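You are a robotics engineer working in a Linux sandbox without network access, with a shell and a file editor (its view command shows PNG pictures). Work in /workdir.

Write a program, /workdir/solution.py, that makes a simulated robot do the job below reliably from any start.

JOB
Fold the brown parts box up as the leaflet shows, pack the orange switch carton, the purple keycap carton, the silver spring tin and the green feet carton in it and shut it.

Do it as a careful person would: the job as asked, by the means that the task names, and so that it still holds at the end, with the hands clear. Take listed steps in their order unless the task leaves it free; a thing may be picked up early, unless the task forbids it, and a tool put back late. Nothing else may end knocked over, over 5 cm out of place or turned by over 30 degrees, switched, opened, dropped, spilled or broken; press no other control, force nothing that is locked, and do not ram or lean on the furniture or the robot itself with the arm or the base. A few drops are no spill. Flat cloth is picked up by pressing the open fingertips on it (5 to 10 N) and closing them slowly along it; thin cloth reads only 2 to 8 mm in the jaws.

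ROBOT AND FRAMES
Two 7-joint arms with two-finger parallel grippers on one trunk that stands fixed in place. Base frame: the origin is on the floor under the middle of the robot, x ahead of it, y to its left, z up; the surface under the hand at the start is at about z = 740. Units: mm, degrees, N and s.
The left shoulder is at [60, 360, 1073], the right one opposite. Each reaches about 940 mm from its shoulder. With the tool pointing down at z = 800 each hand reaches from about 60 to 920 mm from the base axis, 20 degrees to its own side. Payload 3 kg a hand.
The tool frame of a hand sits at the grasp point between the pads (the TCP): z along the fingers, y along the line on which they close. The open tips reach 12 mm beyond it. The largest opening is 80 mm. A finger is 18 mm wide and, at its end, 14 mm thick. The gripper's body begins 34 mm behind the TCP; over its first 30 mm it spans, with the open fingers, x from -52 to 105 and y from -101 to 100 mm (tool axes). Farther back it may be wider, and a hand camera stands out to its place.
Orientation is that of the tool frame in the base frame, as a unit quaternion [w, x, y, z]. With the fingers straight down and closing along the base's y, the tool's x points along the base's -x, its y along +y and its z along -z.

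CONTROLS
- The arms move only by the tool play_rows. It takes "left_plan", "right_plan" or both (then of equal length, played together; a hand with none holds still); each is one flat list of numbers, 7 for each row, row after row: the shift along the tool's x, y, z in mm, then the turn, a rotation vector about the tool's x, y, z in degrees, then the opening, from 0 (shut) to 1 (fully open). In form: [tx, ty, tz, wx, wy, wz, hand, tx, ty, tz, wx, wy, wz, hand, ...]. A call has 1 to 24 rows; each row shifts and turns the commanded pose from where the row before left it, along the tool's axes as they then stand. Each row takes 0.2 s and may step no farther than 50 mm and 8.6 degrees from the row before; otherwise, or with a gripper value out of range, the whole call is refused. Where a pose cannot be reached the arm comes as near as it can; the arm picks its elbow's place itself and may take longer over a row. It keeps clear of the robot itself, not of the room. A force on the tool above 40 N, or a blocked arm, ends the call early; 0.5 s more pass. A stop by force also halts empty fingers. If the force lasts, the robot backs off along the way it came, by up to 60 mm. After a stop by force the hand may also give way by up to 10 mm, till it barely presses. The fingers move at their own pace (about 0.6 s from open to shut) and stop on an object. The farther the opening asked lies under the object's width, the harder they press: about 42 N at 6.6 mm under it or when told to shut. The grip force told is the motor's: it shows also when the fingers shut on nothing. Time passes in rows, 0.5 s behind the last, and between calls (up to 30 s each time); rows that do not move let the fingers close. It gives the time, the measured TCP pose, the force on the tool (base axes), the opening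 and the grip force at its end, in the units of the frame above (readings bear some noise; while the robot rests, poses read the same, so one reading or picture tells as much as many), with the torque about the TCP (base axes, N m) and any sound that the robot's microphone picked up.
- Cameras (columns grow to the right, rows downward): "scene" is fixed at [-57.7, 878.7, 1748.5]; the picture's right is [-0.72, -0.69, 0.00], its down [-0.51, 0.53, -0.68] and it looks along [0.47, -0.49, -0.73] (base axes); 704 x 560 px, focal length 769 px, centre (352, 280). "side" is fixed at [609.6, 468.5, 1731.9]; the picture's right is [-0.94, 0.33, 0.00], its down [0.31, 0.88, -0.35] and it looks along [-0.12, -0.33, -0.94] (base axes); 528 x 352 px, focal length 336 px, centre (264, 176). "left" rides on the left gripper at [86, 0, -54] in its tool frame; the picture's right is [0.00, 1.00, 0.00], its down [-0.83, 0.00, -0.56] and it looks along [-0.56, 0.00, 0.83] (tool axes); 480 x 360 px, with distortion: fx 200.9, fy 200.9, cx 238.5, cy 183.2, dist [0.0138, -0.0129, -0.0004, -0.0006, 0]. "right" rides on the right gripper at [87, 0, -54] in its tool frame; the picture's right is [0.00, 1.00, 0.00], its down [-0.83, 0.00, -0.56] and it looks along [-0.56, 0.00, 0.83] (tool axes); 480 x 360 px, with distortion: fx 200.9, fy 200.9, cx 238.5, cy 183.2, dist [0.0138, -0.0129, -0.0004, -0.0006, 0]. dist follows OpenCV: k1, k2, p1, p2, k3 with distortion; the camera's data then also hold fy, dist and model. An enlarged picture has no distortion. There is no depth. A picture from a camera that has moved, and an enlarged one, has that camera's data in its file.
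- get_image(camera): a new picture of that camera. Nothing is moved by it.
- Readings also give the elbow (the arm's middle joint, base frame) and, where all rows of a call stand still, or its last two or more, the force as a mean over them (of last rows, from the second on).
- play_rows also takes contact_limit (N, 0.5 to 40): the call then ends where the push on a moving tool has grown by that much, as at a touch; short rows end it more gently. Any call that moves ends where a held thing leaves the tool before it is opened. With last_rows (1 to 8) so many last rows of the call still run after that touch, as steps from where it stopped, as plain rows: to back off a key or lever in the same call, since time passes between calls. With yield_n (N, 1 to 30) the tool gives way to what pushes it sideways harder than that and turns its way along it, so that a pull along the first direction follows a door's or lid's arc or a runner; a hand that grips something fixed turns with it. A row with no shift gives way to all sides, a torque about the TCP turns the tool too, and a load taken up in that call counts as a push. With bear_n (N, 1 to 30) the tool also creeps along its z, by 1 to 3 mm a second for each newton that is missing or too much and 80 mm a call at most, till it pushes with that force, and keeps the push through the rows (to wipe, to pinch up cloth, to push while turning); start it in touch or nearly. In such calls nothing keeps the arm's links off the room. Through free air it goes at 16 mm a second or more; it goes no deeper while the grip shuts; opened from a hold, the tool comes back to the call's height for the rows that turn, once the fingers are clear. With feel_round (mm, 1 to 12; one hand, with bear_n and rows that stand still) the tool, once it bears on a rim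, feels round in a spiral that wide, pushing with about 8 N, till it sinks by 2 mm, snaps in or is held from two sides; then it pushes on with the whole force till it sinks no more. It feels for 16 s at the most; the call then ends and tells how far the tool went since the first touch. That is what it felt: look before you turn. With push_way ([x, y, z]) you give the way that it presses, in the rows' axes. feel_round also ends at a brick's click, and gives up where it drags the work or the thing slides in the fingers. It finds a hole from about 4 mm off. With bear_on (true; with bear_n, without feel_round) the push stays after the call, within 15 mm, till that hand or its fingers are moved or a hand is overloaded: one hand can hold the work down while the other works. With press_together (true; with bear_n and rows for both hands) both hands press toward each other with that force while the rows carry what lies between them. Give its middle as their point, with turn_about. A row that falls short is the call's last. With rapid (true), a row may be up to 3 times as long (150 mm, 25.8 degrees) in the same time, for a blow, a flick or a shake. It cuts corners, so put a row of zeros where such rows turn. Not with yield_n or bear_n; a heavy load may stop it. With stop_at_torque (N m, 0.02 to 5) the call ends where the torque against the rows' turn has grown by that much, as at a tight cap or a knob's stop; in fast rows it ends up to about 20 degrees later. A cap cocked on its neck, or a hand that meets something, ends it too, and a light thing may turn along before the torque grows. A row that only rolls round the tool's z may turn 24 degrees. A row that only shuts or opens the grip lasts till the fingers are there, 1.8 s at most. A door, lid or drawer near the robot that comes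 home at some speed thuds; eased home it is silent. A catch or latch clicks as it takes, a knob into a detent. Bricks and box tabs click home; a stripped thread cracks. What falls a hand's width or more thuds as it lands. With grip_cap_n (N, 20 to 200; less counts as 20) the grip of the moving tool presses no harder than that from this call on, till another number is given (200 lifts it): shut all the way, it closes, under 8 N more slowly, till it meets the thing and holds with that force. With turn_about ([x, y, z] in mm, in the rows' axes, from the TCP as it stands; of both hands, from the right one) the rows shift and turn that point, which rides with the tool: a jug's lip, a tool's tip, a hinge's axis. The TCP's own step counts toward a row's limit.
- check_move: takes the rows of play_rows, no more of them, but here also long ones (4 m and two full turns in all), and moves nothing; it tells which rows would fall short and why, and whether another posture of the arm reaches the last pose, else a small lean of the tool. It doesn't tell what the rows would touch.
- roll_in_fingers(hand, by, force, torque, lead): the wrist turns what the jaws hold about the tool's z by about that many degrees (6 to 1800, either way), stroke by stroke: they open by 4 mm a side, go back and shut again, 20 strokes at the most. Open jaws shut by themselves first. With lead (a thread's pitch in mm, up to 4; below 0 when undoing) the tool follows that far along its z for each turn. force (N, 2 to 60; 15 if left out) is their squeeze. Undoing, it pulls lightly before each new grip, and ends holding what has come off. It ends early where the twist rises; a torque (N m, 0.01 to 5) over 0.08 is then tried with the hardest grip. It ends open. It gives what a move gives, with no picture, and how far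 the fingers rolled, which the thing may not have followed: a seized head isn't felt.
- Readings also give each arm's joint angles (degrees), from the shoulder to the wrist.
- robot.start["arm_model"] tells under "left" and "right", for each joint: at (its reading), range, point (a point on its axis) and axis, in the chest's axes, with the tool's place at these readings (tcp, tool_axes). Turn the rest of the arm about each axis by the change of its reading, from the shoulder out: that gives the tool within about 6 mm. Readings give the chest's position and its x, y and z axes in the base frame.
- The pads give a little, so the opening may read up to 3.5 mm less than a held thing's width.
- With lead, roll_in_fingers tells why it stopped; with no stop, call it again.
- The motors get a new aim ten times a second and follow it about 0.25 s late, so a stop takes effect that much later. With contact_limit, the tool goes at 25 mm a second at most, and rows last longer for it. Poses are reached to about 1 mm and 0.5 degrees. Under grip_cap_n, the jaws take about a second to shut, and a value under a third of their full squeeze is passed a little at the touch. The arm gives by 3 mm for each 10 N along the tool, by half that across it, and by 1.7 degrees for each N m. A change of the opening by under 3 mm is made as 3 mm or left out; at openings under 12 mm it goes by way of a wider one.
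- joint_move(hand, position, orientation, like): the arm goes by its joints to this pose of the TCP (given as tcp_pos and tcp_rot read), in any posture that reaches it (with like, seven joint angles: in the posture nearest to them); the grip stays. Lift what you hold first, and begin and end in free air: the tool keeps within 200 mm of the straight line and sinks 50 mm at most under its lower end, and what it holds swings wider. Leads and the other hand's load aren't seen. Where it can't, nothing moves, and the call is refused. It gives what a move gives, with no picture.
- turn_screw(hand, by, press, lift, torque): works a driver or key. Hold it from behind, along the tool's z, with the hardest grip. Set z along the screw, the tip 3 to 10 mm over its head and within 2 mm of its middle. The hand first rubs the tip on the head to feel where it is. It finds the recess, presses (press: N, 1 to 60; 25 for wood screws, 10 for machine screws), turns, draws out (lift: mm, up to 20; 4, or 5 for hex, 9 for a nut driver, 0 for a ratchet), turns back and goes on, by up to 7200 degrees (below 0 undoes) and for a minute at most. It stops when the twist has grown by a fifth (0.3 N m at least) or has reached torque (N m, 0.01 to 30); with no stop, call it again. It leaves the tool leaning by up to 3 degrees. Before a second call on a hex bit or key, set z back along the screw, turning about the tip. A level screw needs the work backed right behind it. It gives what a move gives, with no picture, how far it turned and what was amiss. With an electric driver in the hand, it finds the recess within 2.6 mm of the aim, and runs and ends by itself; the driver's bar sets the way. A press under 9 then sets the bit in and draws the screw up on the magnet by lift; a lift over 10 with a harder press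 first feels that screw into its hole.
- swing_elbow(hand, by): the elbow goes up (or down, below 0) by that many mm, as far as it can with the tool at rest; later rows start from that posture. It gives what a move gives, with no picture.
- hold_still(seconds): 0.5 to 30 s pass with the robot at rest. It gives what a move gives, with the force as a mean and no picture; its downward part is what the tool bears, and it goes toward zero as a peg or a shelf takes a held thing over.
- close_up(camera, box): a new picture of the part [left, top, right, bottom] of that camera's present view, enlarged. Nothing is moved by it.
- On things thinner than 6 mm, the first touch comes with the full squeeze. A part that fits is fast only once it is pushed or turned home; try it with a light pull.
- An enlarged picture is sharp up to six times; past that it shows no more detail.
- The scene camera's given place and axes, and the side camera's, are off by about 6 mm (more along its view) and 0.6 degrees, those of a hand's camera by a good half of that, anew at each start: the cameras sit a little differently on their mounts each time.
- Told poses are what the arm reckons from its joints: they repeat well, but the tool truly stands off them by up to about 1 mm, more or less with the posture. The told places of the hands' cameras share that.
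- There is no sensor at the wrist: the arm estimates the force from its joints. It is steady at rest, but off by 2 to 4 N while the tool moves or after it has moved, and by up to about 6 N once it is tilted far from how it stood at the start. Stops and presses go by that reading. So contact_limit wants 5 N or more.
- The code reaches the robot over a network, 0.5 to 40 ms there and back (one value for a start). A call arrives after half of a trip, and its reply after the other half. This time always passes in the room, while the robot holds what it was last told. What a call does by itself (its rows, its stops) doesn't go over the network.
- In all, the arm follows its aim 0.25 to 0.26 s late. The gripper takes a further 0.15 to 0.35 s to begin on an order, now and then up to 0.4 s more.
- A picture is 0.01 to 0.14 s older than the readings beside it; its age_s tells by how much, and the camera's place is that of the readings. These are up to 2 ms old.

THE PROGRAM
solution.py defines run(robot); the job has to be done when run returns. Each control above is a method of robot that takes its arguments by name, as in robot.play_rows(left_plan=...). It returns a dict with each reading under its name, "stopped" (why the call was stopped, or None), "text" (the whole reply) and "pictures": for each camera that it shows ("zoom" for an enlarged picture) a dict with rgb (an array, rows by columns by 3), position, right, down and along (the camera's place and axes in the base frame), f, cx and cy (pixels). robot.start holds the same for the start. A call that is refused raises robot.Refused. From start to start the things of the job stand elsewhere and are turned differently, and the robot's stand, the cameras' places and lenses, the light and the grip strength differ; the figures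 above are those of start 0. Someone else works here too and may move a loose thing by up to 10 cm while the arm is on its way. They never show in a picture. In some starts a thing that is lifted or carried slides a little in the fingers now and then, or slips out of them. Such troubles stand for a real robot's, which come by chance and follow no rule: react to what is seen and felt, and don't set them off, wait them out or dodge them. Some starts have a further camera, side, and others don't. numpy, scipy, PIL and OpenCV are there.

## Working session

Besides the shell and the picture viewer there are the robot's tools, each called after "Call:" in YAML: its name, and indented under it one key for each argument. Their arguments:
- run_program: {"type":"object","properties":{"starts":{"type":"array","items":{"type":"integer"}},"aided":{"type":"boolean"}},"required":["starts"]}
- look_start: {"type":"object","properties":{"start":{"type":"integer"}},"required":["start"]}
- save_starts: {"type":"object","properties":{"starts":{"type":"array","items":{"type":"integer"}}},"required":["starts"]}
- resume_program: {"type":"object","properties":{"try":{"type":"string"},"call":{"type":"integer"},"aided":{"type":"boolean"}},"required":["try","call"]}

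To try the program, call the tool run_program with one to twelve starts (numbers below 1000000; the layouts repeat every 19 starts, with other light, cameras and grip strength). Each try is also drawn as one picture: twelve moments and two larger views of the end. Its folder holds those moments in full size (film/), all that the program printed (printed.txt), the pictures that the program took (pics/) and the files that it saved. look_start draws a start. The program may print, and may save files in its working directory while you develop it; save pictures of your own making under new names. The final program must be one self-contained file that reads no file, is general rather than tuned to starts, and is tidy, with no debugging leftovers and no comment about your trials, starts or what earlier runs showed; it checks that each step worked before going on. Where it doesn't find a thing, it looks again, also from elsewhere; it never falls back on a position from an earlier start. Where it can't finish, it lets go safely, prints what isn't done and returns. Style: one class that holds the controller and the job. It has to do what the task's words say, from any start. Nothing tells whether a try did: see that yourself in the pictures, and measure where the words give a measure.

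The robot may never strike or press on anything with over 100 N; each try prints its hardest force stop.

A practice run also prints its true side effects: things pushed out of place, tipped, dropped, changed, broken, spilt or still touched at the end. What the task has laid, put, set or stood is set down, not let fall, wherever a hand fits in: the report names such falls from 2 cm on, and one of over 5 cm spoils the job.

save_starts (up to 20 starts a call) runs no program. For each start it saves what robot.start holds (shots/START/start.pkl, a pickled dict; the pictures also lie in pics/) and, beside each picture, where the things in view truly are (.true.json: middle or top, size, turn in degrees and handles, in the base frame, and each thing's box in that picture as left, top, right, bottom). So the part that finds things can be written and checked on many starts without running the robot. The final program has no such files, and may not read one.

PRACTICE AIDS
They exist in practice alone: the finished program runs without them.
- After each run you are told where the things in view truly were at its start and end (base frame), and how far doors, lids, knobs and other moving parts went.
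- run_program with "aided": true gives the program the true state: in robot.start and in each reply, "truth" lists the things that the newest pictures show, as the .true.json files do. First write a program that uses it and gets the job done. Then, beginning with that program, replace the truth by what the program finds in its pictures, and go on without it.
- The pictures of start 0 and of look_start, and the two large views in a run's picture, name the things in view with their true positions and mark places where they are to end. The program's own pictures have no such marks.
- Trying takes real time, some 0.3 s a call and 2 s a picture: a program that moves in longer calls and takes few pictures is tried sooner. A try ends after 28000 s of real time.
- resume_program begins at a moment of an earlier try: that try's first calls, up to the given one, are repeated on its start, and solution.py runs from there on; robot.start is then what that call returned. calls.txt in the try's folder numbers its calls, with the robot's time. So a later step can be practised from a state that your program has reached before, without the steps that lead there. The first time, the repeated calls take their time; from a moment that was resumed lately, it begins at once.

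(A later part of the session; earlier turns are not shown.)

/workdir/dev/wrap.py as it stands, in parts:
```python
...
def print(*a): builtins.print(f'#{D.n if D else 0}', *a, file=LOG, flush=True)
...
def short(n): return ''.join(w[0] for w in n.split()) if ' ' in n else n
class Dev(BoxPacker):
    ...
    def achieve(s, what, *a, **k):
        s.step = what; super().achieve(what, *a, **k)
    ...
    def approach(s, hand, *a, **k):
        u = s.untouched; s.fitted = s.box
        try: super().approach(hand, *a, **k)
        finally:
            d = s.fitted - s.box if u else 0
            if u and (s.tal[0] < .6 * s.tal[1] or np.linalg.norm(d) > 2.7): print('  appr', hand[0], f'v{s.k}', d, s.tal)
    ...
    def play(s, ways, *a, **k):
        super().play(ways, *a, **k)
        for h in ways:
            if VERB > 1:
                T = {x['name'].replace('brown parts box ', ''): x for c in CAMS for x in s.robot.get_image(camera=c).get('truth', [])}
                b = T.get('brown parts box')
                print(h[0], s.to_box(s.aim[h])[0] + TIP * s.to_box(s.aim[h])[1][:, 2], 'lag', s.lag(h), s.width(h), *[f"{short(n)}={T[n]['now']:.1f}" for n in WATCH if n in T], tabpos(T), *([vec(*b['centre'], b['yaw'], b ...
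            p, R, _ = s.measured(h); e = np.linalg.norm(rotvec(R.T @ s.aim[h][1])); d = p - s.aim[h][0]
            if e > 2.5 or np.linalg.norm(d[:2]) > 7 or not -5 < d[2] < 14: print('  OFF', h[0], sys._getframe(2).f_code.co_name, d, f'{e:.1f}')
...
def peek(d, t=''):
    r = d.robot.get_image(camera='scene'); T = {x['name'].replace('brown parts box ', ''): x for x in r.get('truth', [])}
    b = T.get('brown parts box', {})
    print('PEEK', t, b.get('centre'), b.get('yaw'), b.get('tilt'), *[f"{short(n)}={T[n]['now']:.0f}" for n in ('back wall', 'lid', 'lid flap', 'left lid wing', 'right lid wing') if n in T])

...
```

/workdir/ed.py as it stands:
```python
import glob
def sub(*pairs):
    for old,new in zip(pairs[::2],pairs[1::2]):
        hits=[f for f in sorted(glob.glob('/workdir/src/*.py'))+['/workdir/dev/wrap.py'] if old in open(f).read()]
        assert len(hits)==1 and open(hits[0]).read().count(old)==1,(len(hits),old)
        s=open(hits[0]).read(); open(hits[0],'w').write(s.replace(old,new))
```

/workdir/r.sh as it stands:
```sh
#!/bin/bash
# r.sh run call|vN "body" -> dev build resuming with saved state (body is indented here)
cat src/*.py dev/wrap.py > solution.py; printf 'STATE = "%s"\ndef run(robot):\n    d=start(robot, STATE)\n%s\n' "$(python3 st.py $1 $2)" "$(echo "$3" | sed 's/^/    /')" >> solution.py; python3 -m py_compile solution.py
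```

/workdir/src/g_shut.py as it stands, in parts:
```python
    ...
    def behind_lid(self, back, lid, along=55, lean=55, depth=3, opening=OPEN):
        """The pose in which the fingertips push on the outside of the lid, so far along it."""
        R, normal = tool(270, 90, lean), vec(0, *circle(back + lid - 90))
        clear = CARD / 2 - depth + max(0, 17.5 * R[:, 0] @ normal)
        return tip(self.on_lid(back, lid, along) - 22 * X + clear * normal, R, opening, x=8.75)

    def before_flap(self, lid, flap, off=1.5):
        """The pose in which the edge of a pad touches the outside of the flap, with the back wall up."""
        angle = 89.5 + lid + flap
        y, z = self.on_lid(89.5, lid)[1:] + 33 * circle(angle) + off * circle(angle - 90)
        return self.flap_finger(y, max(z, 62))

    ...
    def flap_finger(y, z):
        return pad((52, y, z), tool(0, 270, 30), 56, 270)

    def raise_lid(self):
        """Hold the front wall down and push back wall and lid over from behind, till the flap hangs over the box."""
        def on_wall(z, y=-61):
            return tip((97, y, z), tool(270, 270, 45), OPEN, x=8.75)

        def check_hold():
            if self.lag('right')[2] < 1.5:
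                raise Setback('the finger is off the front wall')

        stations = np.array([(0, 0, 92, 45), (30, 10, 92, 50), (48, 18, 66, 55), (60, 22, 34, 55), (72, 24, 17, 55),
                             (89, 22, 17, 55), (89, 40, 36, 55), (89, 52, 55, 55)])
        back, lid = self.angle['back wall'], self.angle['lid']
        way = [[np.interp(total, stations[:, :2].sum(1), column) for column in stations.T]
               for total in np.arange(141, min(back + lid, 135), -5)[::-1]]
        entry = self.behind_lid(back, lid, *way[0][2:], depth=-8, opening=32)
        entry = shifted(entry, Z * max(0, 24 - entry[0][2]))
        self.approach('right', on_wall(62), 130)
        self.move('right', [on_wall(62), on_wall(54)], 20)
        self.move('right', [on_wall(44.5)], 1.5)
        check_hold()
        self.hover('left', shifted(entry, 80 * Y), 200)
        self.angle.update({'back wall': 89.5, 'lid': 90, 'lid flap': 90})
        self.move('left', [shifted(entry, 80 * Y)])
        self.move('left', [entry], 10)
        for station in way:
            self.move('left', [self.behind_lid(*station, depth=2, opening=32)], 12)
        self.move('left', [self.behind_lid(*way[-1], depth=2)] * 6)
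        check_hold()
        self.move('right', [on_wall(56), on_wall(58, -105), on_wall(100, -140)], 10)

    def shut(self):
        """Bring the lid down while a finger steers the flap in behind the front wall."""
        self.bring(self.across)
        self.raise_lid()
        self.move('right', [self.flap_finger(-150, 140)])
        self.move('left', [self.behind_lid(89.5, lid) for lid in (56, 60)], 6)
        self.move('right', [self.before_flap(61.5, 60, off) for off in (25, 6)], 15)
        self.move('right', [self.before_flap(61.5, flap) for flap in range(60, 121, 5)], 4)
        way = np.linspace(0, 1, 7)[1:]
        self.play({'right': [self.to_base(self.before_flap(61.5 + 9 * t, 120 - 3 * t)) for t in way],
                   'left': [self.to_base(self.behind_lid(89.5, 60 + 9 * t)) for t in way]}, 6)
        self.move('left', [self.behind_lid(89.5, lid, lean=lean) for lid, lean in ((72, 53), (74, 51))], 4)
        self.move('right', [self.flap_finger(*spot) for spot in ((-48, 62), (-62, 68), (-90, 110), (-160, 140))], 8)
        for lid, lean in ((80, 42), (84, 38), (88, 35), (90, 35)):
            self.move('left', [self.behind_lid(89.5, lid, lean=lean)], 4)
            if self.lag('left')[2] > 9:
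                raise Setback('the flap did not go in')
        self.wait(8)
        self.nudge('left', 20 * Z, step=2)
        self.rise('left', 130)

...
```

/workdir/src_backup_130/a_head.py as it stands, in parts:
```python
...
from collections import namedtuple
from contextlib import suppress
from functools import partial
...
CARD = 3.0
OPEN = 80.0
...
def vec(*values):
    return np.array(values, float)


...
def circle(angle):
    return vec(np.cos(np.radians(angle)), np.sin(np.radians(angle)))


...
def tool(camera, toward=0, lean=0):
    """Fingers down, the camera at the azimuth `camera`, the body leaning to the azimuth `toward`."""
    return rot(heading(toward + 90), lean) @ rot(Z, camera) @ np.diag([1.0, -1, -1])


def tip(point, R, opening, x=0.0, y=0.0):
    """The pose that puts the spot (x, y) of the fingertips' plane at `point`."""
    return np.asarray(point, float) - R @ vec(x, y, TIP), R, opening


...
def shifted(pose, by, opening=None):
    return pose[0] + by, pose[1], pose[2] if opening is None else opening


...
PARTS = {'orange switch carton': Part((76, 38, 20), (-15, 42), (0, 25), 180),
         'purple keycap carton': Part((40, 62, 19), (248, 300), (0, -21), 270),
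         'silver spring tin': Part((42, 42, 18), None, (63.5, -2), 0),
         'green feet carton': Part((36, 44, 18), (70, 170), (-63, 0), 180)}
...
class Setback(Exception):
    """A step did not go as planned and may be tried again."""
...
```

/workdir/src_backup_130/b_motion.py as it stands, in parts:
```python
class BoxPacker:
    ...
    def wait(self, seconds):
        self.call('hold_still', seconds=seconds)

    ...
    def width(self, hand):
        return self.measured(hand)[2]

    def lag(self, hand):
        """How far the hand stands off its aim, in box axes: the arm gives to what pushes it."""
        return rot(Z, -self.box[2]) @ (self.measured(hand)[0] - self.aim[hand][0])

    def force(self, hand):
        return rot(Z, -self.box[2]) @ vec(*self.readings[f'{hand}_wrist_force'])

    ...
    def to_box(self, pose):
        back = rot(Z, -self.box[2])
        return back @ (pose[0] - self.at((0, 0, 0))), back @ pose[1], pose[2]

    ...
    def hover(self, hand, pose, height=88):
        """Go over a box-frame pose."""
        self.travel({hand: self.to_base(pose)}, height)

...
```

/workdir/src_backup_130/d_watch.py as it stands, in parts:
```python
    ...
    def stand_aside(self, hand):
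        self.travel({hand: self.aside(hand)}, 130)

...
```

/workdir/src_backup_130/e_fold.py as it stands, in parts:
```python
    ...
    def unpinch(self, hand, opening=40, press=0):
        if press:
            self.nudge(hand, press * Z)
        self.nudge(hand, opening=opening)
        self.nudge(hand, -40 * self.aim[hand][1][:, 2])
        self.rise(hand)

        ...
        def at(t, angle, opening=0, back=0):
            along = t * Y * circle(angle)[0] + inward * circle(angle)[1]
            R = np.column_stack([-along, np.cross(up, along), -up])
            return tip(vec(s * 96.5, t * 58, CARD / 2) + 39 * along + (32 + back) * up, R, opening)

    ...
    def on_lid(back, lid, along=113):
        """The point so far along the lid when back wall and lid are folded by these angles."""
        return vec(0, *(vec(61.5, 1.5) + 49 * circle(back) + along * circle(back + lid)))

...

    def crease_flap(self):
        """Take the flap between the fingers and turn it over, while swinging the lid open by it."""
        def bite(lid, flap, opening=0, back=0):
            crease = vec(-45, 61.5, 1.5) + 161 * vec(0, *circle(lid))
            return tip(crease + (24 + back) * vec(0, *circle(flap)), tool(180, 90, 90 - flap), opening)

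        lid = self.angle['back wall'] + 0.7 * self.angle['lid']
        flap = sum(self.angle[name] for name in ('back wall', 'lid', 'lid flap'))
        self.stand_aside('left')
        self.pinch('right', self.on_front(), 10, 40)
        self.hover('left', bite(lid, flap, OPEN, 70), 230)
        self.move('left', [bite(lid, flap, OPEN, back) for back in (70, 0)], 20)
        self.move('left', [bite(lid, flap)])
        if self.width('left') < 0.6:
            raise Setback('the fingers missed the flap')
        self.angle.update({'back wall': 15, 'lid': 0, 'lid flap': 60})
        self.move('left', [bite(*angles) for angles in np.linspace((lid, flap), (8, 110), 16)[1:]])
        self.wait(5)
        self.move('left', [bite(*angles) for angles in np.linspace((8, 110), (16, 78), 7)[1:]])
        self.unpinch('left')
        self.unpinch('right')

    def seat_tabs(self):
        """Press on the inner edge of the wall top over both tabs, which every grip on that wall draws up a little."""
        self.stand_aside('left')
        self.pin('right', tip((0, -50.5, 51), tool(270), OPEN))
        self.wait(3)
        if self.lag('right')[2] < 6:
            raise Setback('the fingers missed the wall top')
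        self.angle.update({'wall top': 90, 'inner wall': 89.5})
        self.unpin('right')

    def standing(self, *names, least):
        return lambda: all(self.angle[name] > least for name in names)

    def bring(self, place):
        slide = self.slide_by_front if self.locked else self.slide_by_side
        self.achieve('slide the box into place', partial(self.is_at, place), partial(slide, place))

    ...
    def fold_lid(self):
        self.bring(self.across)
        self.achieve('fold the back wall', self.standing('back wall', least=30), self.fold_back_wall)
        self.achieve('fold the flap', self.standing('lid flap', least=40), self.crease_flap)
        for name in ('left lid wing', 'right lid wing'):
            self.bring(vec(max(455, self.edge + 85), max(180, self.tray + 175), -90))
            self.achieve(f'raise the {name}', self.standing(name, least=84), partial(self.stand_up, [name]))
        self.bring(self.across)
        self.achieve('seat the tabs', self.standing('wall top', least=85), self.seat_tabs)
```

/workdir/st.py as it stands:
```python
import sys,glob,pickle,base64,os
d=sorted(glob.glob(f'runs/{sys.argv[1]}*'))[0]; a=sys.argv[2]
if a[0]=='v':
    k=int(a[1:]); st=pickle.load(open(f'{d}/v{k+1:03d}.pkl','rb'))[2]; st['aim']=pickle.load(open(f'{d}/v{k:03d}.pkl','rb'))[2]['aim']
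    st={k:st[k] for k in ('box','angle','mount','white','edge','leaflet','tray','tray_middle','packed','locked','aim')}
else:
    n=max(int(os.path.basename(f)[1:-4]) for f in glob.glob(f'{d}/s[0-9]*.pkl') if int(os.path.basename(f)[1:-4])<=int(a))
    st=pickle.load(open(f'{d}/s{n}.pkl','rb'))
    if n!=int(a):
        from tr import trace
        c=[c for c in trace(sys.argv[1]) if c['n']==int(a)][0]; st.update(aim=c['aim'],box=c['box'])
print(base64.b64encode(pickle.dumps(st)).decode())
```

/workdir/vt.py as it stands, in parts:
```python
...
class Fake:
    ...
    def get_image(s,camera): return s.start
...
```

Call:
resume_program:
  try: "130_start6005"
  call: 583
  aided: true

```text
start 6005: the program ran to its end; ended at 1011 s after 105 calls; force stops 0; side effects: parts box lid is still touched; picture: runs/139_start6005/film.png
truly, at the start (base frame, mm): brown parts box middle [487.0, 187.0, 741.0], turned 44.0 degrees; orange switch carton middle [433.0, -98.0, 754.0], turned -7.0 degrees; brown parts box inside top [486.0, 189.0, 743.0], turned 44.0 degrees; purple keycap carton middle [514.0, -190.0, 753.0], turned -14.0 degrees; silver spring tin middle [415.0, -172.0, 753.0], turned -10.0 degrees; green feet carton middle [532.0, -116.0, 753.0], turned -4.0 degrees; blue order tray middle [471.0, -144.0, 746.0], turned -10.0 degrees; brown parts box right side middle [574.0, 272.0, 741.0], turned to 0.0 degrees (shut 90.0, open 0.0); brown parts box back wall middle [427.0, 249.0, 741.0], turned to -0.0 degrees (shut 90.0, open 0.0); brown parts box right back ear middle [514.0, 333.0, 741.0], turned to 0.0 degrees (shut 90.0, open 0.0); brown parts box front wall middle [547.0, 126.0, 741.0], turned to -0.0 degrees (shut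 90.0, open 0.0); brown parts box right front ear middle [635.0, 209.0, 741.0], turned to -0.0 degrees (shut 90.0, open 0.0); brown parts box wall top middle [567.0, 106.0, 741.0], turned to -0.0 degrees (shut 90.0, open 0.0); brown parts box inner wall middle [586.0, 86.0, 741.0], turned to -0.0 degrees (shut 90.0, open 0.0); brown parts box left front ear middle [461.0, 40.0, 741.0], turned to -0.0 degrees (shut 90.0, open 0.0); brown parts box lid middle [371.0, 308.0, 741.0], turned to -0.0 degrees (shut 90.0, open 0.0)
truly, at the end (base frame, mm): brown parts box middle [493.0, 131.0, 741.0], turned -25.0 degrees; orange switch carton middle [507.0, 155.0, 753.0], turned 155.0 degrees; brown parts box inside top [494.0, 133.0, 743.0], turned -25.0 degrees; purple keycap carton middle [485.0, 113.0, 752.0], turned -25.0 degrees; silver spring tin middle [552.0, 102.0, 752.0], turned -12.0 degrees; green feet carton middle [437.0, 159.0, 752.0], turned -115.0 degrees; brown parts box lid middle [513.0, 176.0, 833.0], turned to 58.1 degrees (shut 90.0, open 0.0); brown parts box lid flap middle [493.0, 131.0, 890.0], turned to 25.2 degrees (shut 90.0, open 0.0); brown parts box left lid wing middle [423.0, 199.0, 825.0], turned to 90.1 degrees (shut 90.0, open 0.0); brown parts box back wall middle [523.0, 196.0, 764.0], turned to 66.4 degrees (shut 90.0, open 0.0); brown parts box left back ear middle [454.0, 214.0, 766.0], turned to 87.8 degrees (shut 90.0, open 0.0); brown parts box right lid wing middle [590.0, 123.0, 825.0], turned to 91.0 degrees (shut 90.0, open 0.0); brown parts box wall top middle [469.0, 78.0, 791.0], turned to 89.7 degrees (shut 90.0, open 0.0); brown parts box left side middle [405.0, 172.0, 766.0], turned to 89.3 degrees (shut 90.0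, open 0.0); brown parts box right back ear middle [581.0, 157.0, 766.0], turned to 87.8 degrees (shut 90.0, open 0.0); brown parts box front wall middle [467.0, 75.0, 766.0], turned to 89.4 degrees (shut 90.0, open 0.0)
truly, parts that move: brown parts box right side turns from 90 (shut) to 0 (open) degrees: 0 at the start, 0 to 89.3 on the way, 89.3 at the end; brown parts box back wall turns from 90 (shut) to 0 (open) degrees: -0 at the start, -0 to 91.1 on the way, 66.4 at the end; brown parts box right back ear turns from 90 (shut) to 0 (open) degrees: 0 at the start, 0 to 102.5 on the way, 87.8 at the end; brown parts box front wall turns from 90 (shut) to 0 (open) degrees: -0 at the start, -0 to 90.7 on the way, 89.4 at the end; brown parts box right front ear turns from 90 (shut) to 0 (open) degrees: -0 at the start, -0 to 89.6 on the way, 89.6 at the end; brown parts box wall top turns from 90 (shut) to 0 (open) degrees: -0 at the start, -0 to 89.9 on the way, 89.7 at the end; brown parts box inner wall turns from 90 (shut) to 0 (open) degrees: -0 at the start, -0 to 89.7 on the way, 89.5 at the end; brown parts box left front ear turns from 90 (shut) to 0 (open) degrees: -0 at the start, -0 to -0 on the way, -0 at the end
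```

```bash
cd /workdir; cat runs/139_start6005/log.txt | cut -c1-200
```

```text
#8 rl[20.  6. 92.] [ 0.2 -1. ] 0 bw=26.8 lid=-0.1 lf=57.3 [ 4. -0. -1.] [-0.5  0.  -0.3]
#10 rl[27.  9. 92.] [ 0.2 -1. ] 0 bw=34.0 lid=0.6 lf=57.3 [ 4.  0. -1.] [-0.3  0.3 -0.4]
#12 rl[34. 12. 86.] [-0.7 -1.4] 0 bw=40.9 lid=1.7 lf=57.3 [ 4.  2. -2.] [-0.3  0.2 -0.8]
#14 rl[41. 15. 76.] [-0.7 -1.4] 0 bw=49.3 lid=2.0 lf=57.3 [ 3.  0. -1.] [-0.4  0.6  0. ]
#16 rl[48. 18. 66.] [-0.7 -1.4] 0 bw=56.9 lid=2.6 lf=57.3 [ 5.  2. -1.] [ 0.   0.3 -0.4]
#18 rl[56. 20. 46.] [-0.7 -1.4] 0 bw=64.4 lid=2.7 lf=57.3 [ 5.  1. -2.] [0.3 0.  0.1]
#20 rl[63. 23. 29.] [-0.7 -1.4] 0 bw=70.7 lid=3.7 lf=59.4 [4. 2. 1.] [-0.5  0.6  0.1]
#22 rl[72. 24. 17.] [-0.7 -1.4] 0 bw=77.0 lid=4.0 lf=63.8 [3. 4. 2.] [-0.4  1.2  0.4]
#23 rl[78. 23. 17.] [-0.7 -1.4] 0 bw=82.0 lid=3.7 lf=58.0 [ 5.  3. -1.] [-0.5  1.4 -0.5]
#24 rl[83. 23. 17.] [-0.7 -1.4] 0 bw=88.1 lid=3.7 [ 4.  3. -1.] [-0.1  0.7 -0.3]
#25 rl[89. 22. 17.] [-0.7 -1.4] 2 bw=90.5 lid=4.5 [5. 5. 0.] [-0.   2.4  0.1]
#26 rl[89. 27. 22.] [-1.2 -2.7] 2 bw=90.6 lid=7.2 [4. 7. 0.] [-0.1  3.5  0.4]
#27 rl[89. 32. 28.] [-2.6 -4.5] 1 bw=90.6 lid=12.0 lf=58.0 [3. 6. 1.] [-0.1  3.8  0.9]
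#28 rl[89. 37. 33.] [-3.  -5.8] 0 bw=90.6 lid=18.3 lf=58.0 [4. 7. 2.] [0.2 4.5 1. ]
#29 rl[89. 42. 39.] [-3.  -5.8] 1 bw=90.6 lid=24.8 lf=58.0 [ 6.  6. -1.] [0.1 3.9 0.5]
#30 rl[89. 47. 47.] [-3.  -5.8] 4 bw=90.7 lid=30.3 lf=58.0 [5. 8. 0.] [ 0.2  4.2 -0.2]
#31   OFF l move [3.1 6.4 1.4] 1.0
#31 rl[89. 52. 55.] [-3.5 -7.1] 7 bw=91.1 lid=32.4 lf=58.0 [ 0. 14.  2.] [0.1 7.  1.4]
#32 rl[89. 52. 55.] [ 1.4 -5.9] 0 bw=91.1 lid=41.7 lf=57.5 [2. 7. 2.] [-0.1  2.2  0.5]
#33 rr[89. 52. 55.] [ 1.8 -9.1] 0 bw=90.6 lid=39.0 lf=57.5 [5. 3. 3.] [0.9 0.7 1.2]
#34 sr [  2.2 -10. ] 0 bw=90.5 lid=38.1 lf=57.5 [5. 3. 3.] [0.9 0.7 1.2]
#35 sl [  2.2 -10. ] 0 bw=90.5 lid=48.9 lf=57.5 [5. 1. 6.] [0.6 1.3 2.3]
#36 sr [  2.2 -10. ] 0 bw=90.5 lid=49.6 lf=57.5 [5. 1. 5.] [0.4 1.2 1.9]
#37 sr [  1.3 -10.4] 0 bw=90.4 lid=49.1 lf=69.5 [5. 2. 5.] [0.4 1.6 2. ]
#39 sl [  2.2 -10. ] 0 bw=89.9 lid=55.9 lf=64.6 [ 1.  8. 22.] [0.6 5.  7.8]
#40 sr [  2.6 -10.9] 0 bw=90.5 lid=70.0 lf=24.9 [4. 1. 5.] [0.5 0.8 1. ]
#41 sl [  2.6 -10.9] 0 bw=90.1 lid=80.3 lf=24.9 [ 2. -0.  3.] [0.9 0.  0.8]
#42 sl [  2.2 -10. ] 0 bw=89.7 lid=85.4 lf=24.9 [3. 0. 2.] [0.5 0.7 0.8]
#43 sl [  2.2 -10. ] 0 bw=89.9 lid=86.6 lf=24.7 [ 2. -1.  9.] [0.5 0.6 2.7]
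#44 sl [  2.2 -10. ] 0 bw=89.9 lid=86.8 lf=23.5 [ 1. -1. 15.] [0.5 1.  3.9]
```

```bash
cd /workdir; cp tmp/g_shut_134.py src/g_shut.py; cat > tmp/e3.py <<'EOF'
from ed import sub
import re
s = open('src/g_shut.py').read()
a = s.index('    def raise_lid(self):'); b = s.index("        way = np.linspace(0, 1, 7)[1:]")
s = s[:a] + '''    def raise_lid(self):
        """Push back wall and lid over from behind, till the flap hangs over the box.

        A fresh crease of the lid is stiff and carries the back wall up; one that was bent before is pushed close by.
        """
        back, lid = self.angle['back wall'], self.angle['lid']
        middle = ([(55, 14, 92, 55), (78, 16, 80, 55), (88, 24, 62, 55), (89, 40, 55, 55)] if lid < 10 else
                  [(48, 18, 66, 55), (60, 22, 34, 55), (72, 24, 17, 55), (89, 22, 17, 55), (89, 40, 36, 55)])
        stations = np.array([(0, 0, 92, 45), (30, 10, 92, 50), *middle, (89, 52, 55, 55)])
        way = [[np.interp(total, stations[:, :2].sum(1), column) for column in stations.T]
               for total in np.arange(141, back + lid, -5)[::-1]]
        entry = self.behind_lid(back, lid, *way[0][2:], depth=-8, opening=32)
        entry = shifted(entry, Z * max(0, 24 - entry[0][2]))
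        with self.front_held():
            self.hover('left', shifted(entry, 80 * Y), 200)
            self.angle.update({'back wall': 89.5, 'lid': 90, 'lid flap': 90})
            self.move('left', [shifted(entry, 80 * Y)])
            self.move('left', [entry], 10)
            self.move('left', [self.behind_lid(*station, depth=2, opening=32) for station in way], 12)
            self.move('left', [self.behind_lid(*way[-1], depth=2)] * 6)

    def shut(self):
        """Bring the lid down while a finger steers the flap in behind the front wall."""
        self.bring(self.across)
        self.achieve('lay the lid open', self.is_laid_open, self.crease_flap)
        self.raise_lid()
        self.move('right', [self.flap_finger(-150, 150)])
        self.move('left', [self.behind_lid(89.5, lid) for lid in (56, 60)], 6)
        self.move('right', [self.flap_finger(*spot) for spot in ((-55, 140), (-60, 102))], 12)
        self.move('right', [self.before_flap(61.5, flap) for flap in range(60, 121, 5)], 4)
''' + s[b:]
s = s.replace('''    def before_flap(self, lid, flap, off=1.5):
        """The pose in which the edge of a pad touches the outside of the flap, with the back wall up."""
        angle = 89.5 + lid + flap
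        y, z = self.on_lid(89.5, lid)[1:] + 33 * circle(angle) + off * circle(angle - 90)
''', '''    def before_flap(self, lid, flap):
        """The pose in which the edge of a pad touches the outside of the flap, with the back wall up."""
        angle, radius = 89.5 + lid + flap, np.interp(flap, (60, 110), (24, 33))
        y, z = self.on_lid(89.5, lid)[1:] + radius * circle(angle) + CARD / 2 * circle(angle - 90)
''')
open('src/g_shut.py', 'w').write(s)
s = open('src/e_fold.py').read()
a = s.index('    def crease_flap(self):'); b = s.index("    def seat_tabs(self):")
s = s[:a] + '''    @contextmanager
    def front_held(self):
        """Hold the box down by one finger of the right hand on the front wall, out of the lid's way."""
        def on_wall(z, y=-61):
            return tip((97, y, z), tool(270, 270, 45), OPEN, x=8.75)

        def check_hold():
            if self.lag('right')[2] < 1.5:
                raise Setback('the finger is off the front wall')

        self.approach('right', on_wall(62), 130)
        self.move('right', [on_wall(62), on_wall(54)], 20)
        self.move('right', [on_wall(44.5)], 1.5)
        check_hold()
        yield
        check_hold()
        self.move('right', [on_wall(56), on_wall(58, -105), on_wall(100, -140)], 10)

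    def crease_flap(self):
        """Take the flap between the fingers and turn it over, while laying back wall and lid open by it."""
        def bite(back, lid, slope, opening=0, off=0):
            spot = self.on_lid(back, lid, 112) + vec(-45, *(24 + off) * circle(slope))
            return tip(spot, tool(180, 90, 90 - slope), opening)

        angles = [self.angle[name] for name in ('back wall', 'lid', 'lid flap')]
        start, peak, end = (*angles[:2], min(sum(angles), 125)), (8, 0, 110), (16, 0, 78)
        self.stand_aside('left')
        with self.front_held():
            self.hover('left', bite(*start, OPEN, 70), 230)
            self.move('left', [bite(*start, OPEN, off) for off in (70, 0)], 20)
            self.move('left', [bite(*start)])
            if self.width('left') < 0.6:
                raise Setback('the fingers missed the flap')
            self.angle.update({'back wall': 15, 'lid': 0.4 * angles[1], 'lid flap': 60})
            self.move('left', [bite(*station) for station in np.linspace(start, peak, 16)[1:]])
            self.wait(5)
            self.move('left', [bite(*station) for station in np.linspace(peak, end, 7)[1:]])
            self.unpinch('left')

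    def is_laid_open(self):
        return self.angle['lid flap'] > 40 and self.angle['lid'] < 35

''' + s[b:]
s = s.replace("self.achieve('fold the flap', self.standing('lid flap', least=40), self.crease_flap)", "self.achieve('fold the flap', self.is_laid_open, self.crease_flap)")
open('src/e_fold.py', 'w').write(s)
sub("from contextlib import suppress", "from contextlib import contextmanager, suppress")
EOF
PYTHONPATH=$PYTHONPATH:. python3 tmp/e3.py
cat > tmp/body.py <<'EOF'
def shot(n):
    T = {x['name'].replace('brown parts box ', ''): x for c in ('scene', 'left') for x in d.robot.get_image(camera=c).get('truth', [])}
    b = T.get('brown parts box', {})
    print(n, d.to_box((vec(*b['centre']), np.eye(3), 0))[0][:2], b.get('tilt'), *[f"{short(n)}={T[n]['now']:.1f}" for n in ('back wall', 'lid', 'lid flap') if n in T], d.force('left').round(), d.lag('left'), d.force('right').round())
d.untouched = False
mv = d.move
def move(hand, poses, *a, **k):
    f = sys._getframe(1)
    if f.f_code.co_name != 'shut': return mv(hand, poses, *a, **k)
    for i in range(0, len(poses), 4):
        mv(hand, poses[i:i + 4], *a, **k); shot(hand[0])
d.move = move
rl = d.raise_lid
def raise_lid():
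    rl(); d.box[:2] = d.at(OFF * Y)[:2]
d.raise_lid = raise_lid
OFF = 10
try: d.shut()
except Setback as e: print(e); shot('end')
EOF
./r.sh 130_start6005 583 "$(cat tmp/body.py)"
```

```text
(no output)
```

Call:
resume_program:
  try: "130_start6005"
  call: 583
  aided: true

```text
start 6005: the program ran to its end; ended at 1001 s after 53 calls; force stops 0; side effects: parts box lid is still touched; picture: runs/140_start6005/film.png
truly, at the start (base frame, mm): brown parts box middle [487.0, 187.0, 741.0], turned 44.0 degrees; orange switch carton middle [433.0, -98.0, 754.0], turned -7.0 degrees; brown parts box inside top [486.0, 189.0, 743.0], turned 44.0 degrees; purple keycap carton middle [514.0, -190.0, 753.0], turned -14.0 degrees; silver spring tin middle [415.0, -172.0, 753.0], turned -10.0 degrees; green feet carton middle [532.0, -116.0, 753.0], turned -4.0 degrees; blue order tray middle [471.0, -144.0, 746.0], turned -10.0 degrees; brown parts box right side middle [574.0, 272.0, 741.0], turned to 0.0 degrees (shut 90.0, open 0.0); brown parts box back wall middle [427.0, 249.0, 741.0], turned to -0.0 degrees (shut 90.0, open 0.0); brown parts box right back ear middle [514.0, 333.0, 741.0], turned to 0.0 degrees (shut 90.0, open 0.0); brown parts box front wall middle [547.0, 126.0, 741.0], turned to -0.0 degrees (shut 90.0, open 0.0); brown parts box right front ear middle [635.0, 209.0, 741.0], turned to -0.0 degrees (shut 90.0, open 0.0); brown parts box wall top middle [567.0, 106.0, 741.0], turned to -0.0 degrees (shut 90.0, open 0.0); brown parts box inner wall middle [586.0, 86.0, 741.0], turned to -0.0 degrees (shut 90.0, open 0.0); brown parts box left front ear middle [461.0, 40.0, 741.0], turned to -0.0 degrees (shut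 90.0, open 0.0); brown parts box lid middle [371.0, 308.0, 741.0], turned to -0.0 degrees (shut 90.0, open 0.0)
truly, at the end (base frame, mm): brown parts box middle [504.0, 163.0, 741.0], turned -23.0 degrees; orange switch carton middle [515.0, 186.0, 753.0], turned 157.0 degrees; brown parts box inside top [504.0, 164.0, 743.0], turned -23.0 degrees; purple keycap carton middle [495.0, 141.0, 752.0], turned -23.0 degrees; silver spring tin middle [561.0, 133.0, 752.0], turned -8.0 degrees; green feet carton middle [445.0, 186.0, 752.0], turned -113.0 degrees; brown parts box lid middle [518.0, 196.0, 830.0], turned to 57.8 degrees (shut 90.0, open 0.0); brown parts box lid flap middle [495.0, 142.0, 874.0], turned to 39.5 degrees (shut 90.0, open 0.0); brown parts box left lid wing middle [427.0, 218.0, 820.0], turned to 90.1 degrees (shut 90.0, open 0.0); brown parts box wall top middle [481.0, 109.0, 791.0], turned to 89.6 degrees (shut 90.0, open 0.0); brown parts box back wall middle [530.0, 225.0, 765.0], turned to 75.0 degrees (shut 90.0, open 0.0); brown parts box left back ear middle [463.0, 244.0, 766.0], turned to 88.5 degrees (shut 90.0, open 0.0); brown parts box right lid wing middle [596.0, 146.0, 820.0], turned to 91.0 degrees (shut 90.0, open 0.0); brown parts box left side middle [414.0, 201.0, 766.0], turned to 89.2 degrees (shut 90.0, open 0.0); brown parts box front wall middle [479.0, 106.0, 766.0], turned to 89.4 degrees (shut 90.0, open 0.0); brown parts box right back ear middle [590.0, 190.0, 766.0], turned to 88.5 degrees (shut 90.0, open 0.0)
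truly, parts that move: brown parts box right side turns from 90 (shut) to 0 (open) degrees: 0 at the start, 0 to 89.2 on the way, 89.2 at the end; brown parts box back wall turns from 90 (shut) to 0 (open) degrees: -0 at the start, -0 to 90.5 on the way, 75 at the end; brown parts box right back ear turns from 90 (shut) to 0 (open) degrees: 0 at the start, 0 to 90 on the way, 88.5 at the end; brown parts box front wall turns from 90 (shut) to 0 (open) degrees: -0 at the start, -0 to 89.9 on the way, 89.4 at the end; brown parts box right front ear turns from 90 (shut) to 0 (open) degrees: -0 at the start, -0 to -0 on the way, -0 at the end; brown parts box wall top turns from 90 (shut) to 0 (open) degrees: -0 at the start, -0 to 89.6 on the way, 89.6 at the end; brown parts box inner wall turns from 90 (shut) to 0 (open) degrees: -0 at the start, -0 to 89.7 on the way, 89.5 at the end; brown parts box left front ear turns from 90 (shut) to 0 (open) degrees: -0 at the start, -0 to -0 on the way, -0 at the end
```

```bash
cd /workdir; cat runs/140_start6005/log.txt | cut -c1-200
```

```text
#11 r [ -0.2 -12.3] 0 bw=90.5 lid=46.8 lf=56.9 [4. 2. 4.] [0.6 1.2 1.6] [-0. -0.  0.]
#12 l [ -0.2 -12.3] 0 bw=90.5 lid=48.0 lf=56.9 [4. 2. 6.] [0.1 1.7 0.9] [-0. -0.  0.]
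#13 r [ -0.2 -10.1] 0 bw=90.4 lid=56.8 lf=68.6 [5. 1. 1.] [ 0.   1.  -0.6] [-1. -1.  2.]
#14 r [-1.7 -1.9] 0 bw=90.2 lid=64.0 lf=68.9 [4. 1. 0.] [ 0.1  1.  -0.4] [-1. -0.  1.]
#15 r [-2.8  5.2] 0 bw=89.7 lid=68.1 lf=69.1 [4. 1. 0.] [ 0.1  1.3 -0.4] [-1. -1.  2.]
#16 r [-2.7  9.7] 0 bw=88.0 lid=71.7 lf=79.8 [5. 3. 1.] [-0.1  1.8  0. ] [ 1. -3.  1.]
#17 r [-2.7  9.7] 0 bw=87.5 lid=71.4 lf=86.0 [5. 3. 3.] [-0.   2.3  0.4] [ 1. -4.  0.]
#19 l [-2.7  9.7] 0 bw=90.1 lid=69.1 lf=88.9 [-1.  6. 21.] [0.6 4.8 7.3] [ 1. -3.  6.]
#20 r [-3.2  8.4] 0 bw=90.1 lid=79.4 lf=57.9 [4. 1. 1.] [0.6 0.9 0.3] [-0. -1.  0.]
#21 l [-3.2  8.4] 0 bw=89.0 lid=84.7 lf=44.3 [ 3. -1.  4.] [0.6 1.9 0.8] [-0. -0.  0.]
#22 l [-3.2  8.4] 0 bw=89.5 lid=85.7 lf=36.1 [ 1. -1.  8.] [0.9 1.5 2.2] [-0. -0.  0.]
#23 l [-3.2  8.4] 0 bw=89.5 lid=86.4 lf=30.4 [-0.  0. 14.] [0.8 1.5 4.5] [-1. -0.  0.]
#24 l [-3.2  8.4] 0 bw=89.4 lid=86.9 lf=26.9 [ 2. -0. 17.] [0.9 2.  5.5] [-1. -0.  0.]
```

```bash
cd /workdir; cat > tmp/e4.py <<'EOF'
from ed import sub
sub('''    def before_flap(self, lid, flap):
        """The pose in which the edge of a pad touches the outside of the flap, with the back wall up."""
        angle, radius = 89.5 + lid + flap, np.interp(flap, (60, 110), (24, 33))
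        y, z = self.on_lid(89.5, lid)[1:] + radius * circle(angle) + CARD / 2 * circle(angle - 90)
''', '''    def before_flap(self, lid, flap):
        """The pose in which the edge of a pad touches the outside of the flap, with the back wall up."""
        angle = 89.5 + lid + flap
        y, z = self.on_lid(89.5, lid)[1:] + 33 * circle(angle) + CARD / 2 * circle(angle - 90)
''')
sub("((-55, 140), (-60, 102))], 12)", "((-66, 140), (-70, 94))], 12)")
EOF
PYTHONPATH=$PYTHONPATH:. python3 tmp/e4.py; ./r.sh 130_start6005 583 "$(cat tmp/body.py)"
```

```text
(no output)
```

Call:
resume_program:
  try: "130_start6005"
  call: 583
  aided: true

```text
start 6005: the program ran to its end; ended at 1001 s after 53 calls; force stops 0; side effects: none; picture: runs/141_start6005/film.png
truly, at the start (base frame, mm): brown parts box middle [487.0, 187.0, 741.0], turned 44.0 degrees; orange switch carton middle [433.0, -98.0, 754.0], turned -7.0 degrees; brown parts box inside top [486.0, 189.0, 743.0], turned 44.0 degrees; purple keycap carton middle [514.0, -190.0, 753.0], turned -14.0 degrees; silver spring tin middle [415.0, -172.0, 753.0], turned -10.0 degrees; green feet carton middle [532.0, -116.0, 753.0], turned -4.0 degrees; blue order tray middle [471.0, -144.0, 746.0], turned -10.0 degrees; brown parts box right side middle [574.0, 272.0, 741.0], turned to 0.0 degrees (shut 90.0, open 0.0); brown parts box back wall middle [427.0, 249.0, 741.0], turned to -0.0 degrees (shut 90.0, open 0.0); brown parts box right back ear middle [514.0, 333.0, 741.0], turned to 0.0 degrees (shut 90.0, open 0.0); brown parts box front wall middle [547.0, 126.0, 741.0], turned to -0.0 degrees (shut 90.0, open 0.0); brown parts box right front ear middle [635.0, 209.0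, 741.0], turned to -0.0 degrees (shut 90.0, open 0.0); brown parts box wall top middle [567.0, 106.0, 741.0], turned to -0.0 degrees (shut 90.0, open 0.0); brown parts box inner wall middle [586.0, 86.0, 741.0], turned to -0.0 degrees (shut 90.0, open 0.0); brown parts box left front ear middle [461.0, 40.0, 741.0], turned to -0.0 degrees (shut 90.0, open 0.0); brown parts box lid middle [371.0, 308.0, 741.0], turned to -0.0 degrees (shut 90.0, open 0.0)
truly, at the end (base frame, mm): brown parts box middle [504.0, 159.0, 741.0], turned -22.0 degrees; orange switch carton middle [515.0, 183.0, 753.0], turned 158.0 degrees; brown parts box inside top [504.0, 161.0, 743.0], turned -22.0 degrees; purple keycap carton middle [495.0, 139.0, 752.0], turned -22.0 degrees; silver spring tin middle [561.0, 132.0, 752.0], turned -8.0 degrees; green feet carton middle [445.0, 183.0, 752.0], turned -112.0 degrees; brown parts box lid middle [506.0, 165.0, 787.0], turned to 95.4 degrees (shut 90.0, open 0.0); brown parts box back wall middle [527.0, 217.0, 766.0], turned to 87.6 degrees (shut 90.0, open 0.0); brown parts box wall top middle [482.0, 105.0, 791.0], turned to 89.5 degrees (shut 90.0, open 0.0); brown parts box left back ear middle [462.0, 239.0, 766.0], turned to 89.4 degrees (shut 90.0, open 0.0); brown parts box left lid wing middle [420.0, 199.0, 769.0], turned to 90.1 degrees (shut 90.0, open 0.0); brown parts box left side middle [414.0, 195.0, 766.0], turned to 89.8 degrees (shut 90.0, open 0.0); brown parts box lid flap middle [485.0, 113.0, 764.0], turned to 84.2 degrees (shut 90.0, open 0.0); brown parts box inner wall middle [483.0, 108.0, 766.0], turned to 89.6 degrees (shut 90.0, open 0.0); brown parts box front wall middle [480.0, 102.0, 766.0], turned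 to 89.4 degrees (shut 90.0, open 0.0); brown parts box right back ear middle [590.0, 187.0, 766.0], turned to 89.4 degrees (shut 90.0, open 0.0)
truly, parts that move: brown parts box right side turns from 90 (shut) to 0 (open) degrees: 0 at the start, 0 to 89.2 on the way, 89.2 at the end; brown parts box back wall turns from 90 (shut) to 0 (open) degrees: -0 at the start, -0 to 90.5 on the way, 87.6 at the end; brown parts box right back ear turns from 90 (shut) to 0 (open) degrees: 0 at the start, 0 to 90.1 on the way, 89.4 at the end; brown parts box front wall turns from 90 (shut) to 0 (open) degrees: -0 at the start, -0 to 89.9 on the way, 89.4 at the end; brown parts box right front ear turns from 90 (shut) to 0 (open) degrees: -0 at the start, -0 to -0 on the way, -0 at the end; brown parts box wall top turns from 90 (shut) to 0 (open) degrees: -0 at the start, -0 to 89.6 on the way, 89.5 at the end; brown parts box inner wall turns from 90 (shut) to 0 (open) degrees: -0 at the start, -0 to 89.7 on the way, 89.6 at the end; brown parts box left front ear turns from 90 (shut) to 0 (open) degrees: -0 at the start, -0 to -0 on the way, -0 at the end
```

```bash
cd /workdir; cat runs/141_start6005/log.txt | cut -c1-200
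```

```text
#11 r [  0.7 -11.9] 0 bw=90.5 lid=46.5 lf=56.9 [3. 1. 2.] [0.2 2.  1.7] [ 1. -1. -0.]
#12 l [ -0.2 -12.3] 0 bw=90.5 lid=49.3 lf=56.9 [4. 1. 5.] [0.5 1.2 0.9] [ 1. -1.  0.]
#13 r [ -0.2 -12.3] 0 bw=90.5 lid=57.1 lf=71.7 [ 4. -1.  1.] [ 0.5  0.3 -0.6] [ 1. -1.  2.]
#14 r [-0.9 -3.8] 0 bw=89.7 lid=61.6 lf=77.5 [ 4. -1.  1.] [ 0.7  0.7 -0.3] [ 0. -1.  1.]
#15 r [-0.4 -2.4] 0 bw=88.5 lid=63.6 lf=94.2 [4. 1. 2.] [0.4 1.5 0. ] [-0. -2.  1.]
#16 r [-0.4 -2.4] 0 bw=87.5 lid=65.2 lf=109.7 [4. 2. 2.] [0.4 1.7 0.1] [ 1. -3.  2.]
#17 r [-0.4 -2.4] 0 bw=87.4 lid=65.0 lf=115.4 [4. 2. 2.] [0.5 1.9 0.2] [-1. -3.  2.]
#19 l [-0.8 -1.5] 0 bw=89.5 lid=71.9 lf=115.5 [ 3.  3. 10.] [0.6 2.3 2.9] [-1. -2. -1.]
#20 r [-0.4 -2.4] 0 bw=89.4 lid=76.4 lf=97.7 [3. 2. 3.] [0.4 1.1 0.7] [-1. -1.  0.]
#21 l [-0.4 -2.4] 0 bw=87.6 lid=85.5 lf=92.5 [3. 1. 2.] [0.3 1.7 0.1] [-0. -1.  0.]
#22 l [-0.4 -2.4] 0 bw=87.3 lid=90.7 lf=88.6 [ 5. -1.  1.] [ 0.6  1.5 -0.3] [-0. -1.  0.]
#23 l [-0.4 -2.4] 0 bw=87.8 lid=92.5 lf=87.2 [5. 1. 4.] [0.5 1.1 1.2] [-0. -0.  1.]
#24 l [-0.4 -2.4] 0 bw=87.8 lid=94.6 lf=85.2 [ 4. -0.  5.] [0.3 1.7 1.3] [ 0. -1.  0.]
```

```bash
cd /workdir; sed -i 's/^OFF = .*/OFF = -8/' tmp/body.py; ./r.sh 130_start6005 583 "$(cat tmp/body.py)"
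```

```text
(no output)
```

Call:
resume_program:
  try: "130_start6005"
  call: 583
  aided: true

```text
start 6005: the program ran to its end; ended at 1000 s after 53 calls; force stops 0; side effects: none; picture: runs/142_start6005/film.png
truly, at the start (base frame, mm): brown parts box middle [487.0, 187.0, 741.0], turned 44.0 degrees; orange switch carton middle [433.0, -98.0, 754.0], turned -7.0 degrees; brown parts box inside top [486.0, 189.0, 743.0], turned 44.0 degrees; purple keycap carton middle [514.0, -190.0, 753.0], turned -14.0 degrees; silver spring tin middle [415.0, -172.0, 753.0], turned -10.0 degrees; green feet carton middle [532.0, -116.0, 753.0], turned -4.0 degrees; blue order tray middle [471.0, -144.0, 746.0], turned -10.0 degrees; brown parts box right side middle [574.0, 272.0, 741.0], turned to 0.0 degrees (shut 90.0, open 0.0); brown parts box back wall middle [427.0, 249.0, 741.0], turned to -0.0 degrees (shut 90.0, open 0.0); brown parts box right back ear middle [514.0, 333.0, 741.0], turned to 0.0 degrees (shut 90.0, open 0.0); brown parts box front wall middle [547.0, 126.0, 741.0], turned to -0.0 degrees (shut 90.0, open 0.0); brown parts box right front ear middle [635.0, 209.0, 741.0], turned to -0.0 degrees (shut 90.0, open 0.0); brown parts box wall top middle [567.0, 106.0, 741.0], turned to -0.0 degrees (shut 90.0, open 0.0); brown parts box inner wall middle [586.0, 86.0, 741.0], turned to -0.0 degrees (shut 90.0, open 0.0); brown parts box left front ear middle [461.0, 40.0, 741.0], turned to -0.0 degrees (shut 90.0, open 0.0); brown parts box lid middle [371.0, 308.0, 741.0], turned to -0.0 degrees (shut 90.0, open 0.0)
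truly, at the end (base frame, mm): brown parts box middle [497.0, 143.0, 741.0], turned -24.0 degrees; orange switch carton middle [508.0, 167.0, 753.0], turned 157.0 degrees; brown parts box inside top [497.0, 144.0, 743.0], turned -24.0 degrees; purple keycap carton middle [488.0, 124.0, 752.0], turned -23.0 degrees; silver spring tin middle [554.0, 116.0, 752.0], turned -9.0 degrees; green feet carton middle [439.0, 170.0, 752.0], turned -113.0 degrees; brown parts box lid middle [499.0, 149.0, 787.0], turned to 95.4 degrees (shut 90.0, open 0.0); brown parts box back wall middle [522.0, 200.0, 766.0], turned to 87.6 degrees (shut 90.0, open 0.0); brown parts box wall top middle [473.0, 89.0, 791.0], turned to 89.5 degrees (shut 90.0, open 0.0); brown parts box left back ear middle [457.0, 224.0, 766.0], turned to 89.5 degrees (shut 90.0, open 0.0); brown parts box left lid wing middle [414.0, 184.0, 769.0], turned to 89.8 degrees (shut 90.0, open 0.0); brown parts box left side middle [408.0, 181.0, 766.0], turned to 89.8 degrees (shut 90.0, open 0.0); brown parts box lid flap middle [476.0, 97.0, 764.0], turned to 84.2 degrees (shut 90.0, open 0.0); brown parts box inner wall middle [475.0, 92.0, 766.0], turned to 89.6 degrees (shut 90.0, open 0.0); brown parts box front wall middle [472.0, 86.0, 766.0], turned to 89.4 degrees (shut 90.0, open 0.0); brown parts box right back ear middle [583.0, 168.0, 766.0], turned to 89.5 degrees (shut 90.0, open 0.0)
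truly, parts that move: brown parts box right side turns from 90 (shut) to 0 (open) degrees: 0 at the start, 0 to 89.2 on the way, 89.2 at the end; brown parts box back wall turns from 90 (shut) to 0 (open) degrees: -0 at the start, -0 to 90.5 on the way, 87.6 at the end; brown parts box right back ear turns from 90 (shut) to 0 (open) degrees: 0 at the start, 0 to 90.5 on the way, 89.5 at the end; brown parts box front wall turns from 90 (shut) to 0 (open) degrees: -0 at the start, -0 to 89.9 on the way, 89.4 at the end; brown parts box right front ear turns from 90 (shut) to 0 (open) degrees: -0 at the start, -0 to -0 on the way, -0 at the end; brown parts box wall top turns from 90 (shut) to 0 (open) degrees: -0 at the start, -0 to 89.6 on the way, 89.5 at the end; brown parts box inner wall turns from 90 (shut) to 0 (open) degrees: -0 at the start, -0 to 89.7 on the way, 89.6 at the end; brown parts box left front ear turns from 90 (shut) to 0 (open) degrees: -0 at the start, -0 to -0 on the way, -0 at the end
```

```bash
cd /workdir; cat runs/142_start6005/log.txt | cut -c1-200; cat > tmp/body2.py <<'EOF'
d.packed = set(PARTS)
d.achieve('shut the lid', d.is_shut, d.shut, 5); peek(d)
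EOF
./r.sh 130_start6005 610 "$(cat tmp/body2.py)"
```

```text
#11 r [-0.2  5.7] 0 bw=90.5 lid=47.7 lf=56.9 [4. 1. 4.] [0.6 1.4 1.2] [-0.  0.  0.]
#12 l [-0.5 -3.2] 0 bw=90.5 lid=59.5 lf=56.9 [5. 3. 4.] [0.1 0.9 0.4] [-0.  0.  1.]
#13 r [-0.5 -3.2] 0 bw=90.5 lid=59.9 lf=56.9 [4. 3. 4.] [0.  0.7 0.2] [-0.  0.  1.]
#14 r [-0.5 -3.2] 0 bw=89.7 lid=61.3 lf=78.1 [5. 2. 2.] [ 0.1  1.3 -0.1] [-1. -2.  1.]
#15 r [-0.5 -3.2] 0 bw=89.1 lid=62.8 lf=96.0 [5. 3. 1.] [ 0.1  1.3 -0.4] [-2. -2.  2.]
#16 r [-0.  -1.9] 0 bw=87.3 lid=65.0 lf=111.5 [5. 4. 2.] [ 0.3  1.9 -0.1] [-1. -3.  1.]
#17 r [-0.  -1.9] 0 bw=87.3 lid=65.0 lf=116.5 [4. 4. 2.] [0.1 2.  0. ] [ 1. -4.  1.]
#19 l [-0.  -1.9] 0 bw=89.1 lid=73.0 lf=116.5 [5. 2. 9.] [0.7 2.5 2.9] [ 0. -2. -2.]
#20 r [-0.  -1.9] 0 bw=89.3 lid=76.6 lf=97.6 [3. 0. 4.] [0.4 1.3 0.6] [-1. -0.  0.]
#21 l [-0.5 -3.2] 0 bw=86.9 lid=86.7 lf=91.3 [4. 0. 3.] [ 0.2  1.5 -0.1] [-0.  0.  1.]
#22 l [-0.5 -3.2] 0 bw=87.2 lid=90.3 lf=88.9 [4. 1. 2.] [0.2 1.  0.2] [-0. -0.  0.]
#23 l [-0.  -1.9] 0 bw=87.5 lid=92.9 lf=86.7 [2. 2. 4.] [0.2 1.4 1.1] [-0. -0.  1.]
#24 l [-0.  -1.9] 0 bw=88.3 lid=94.5 lf=85.3 [2. 0. 3.] [0.3 0.7 0.7] [-0. -0.  0.]
```

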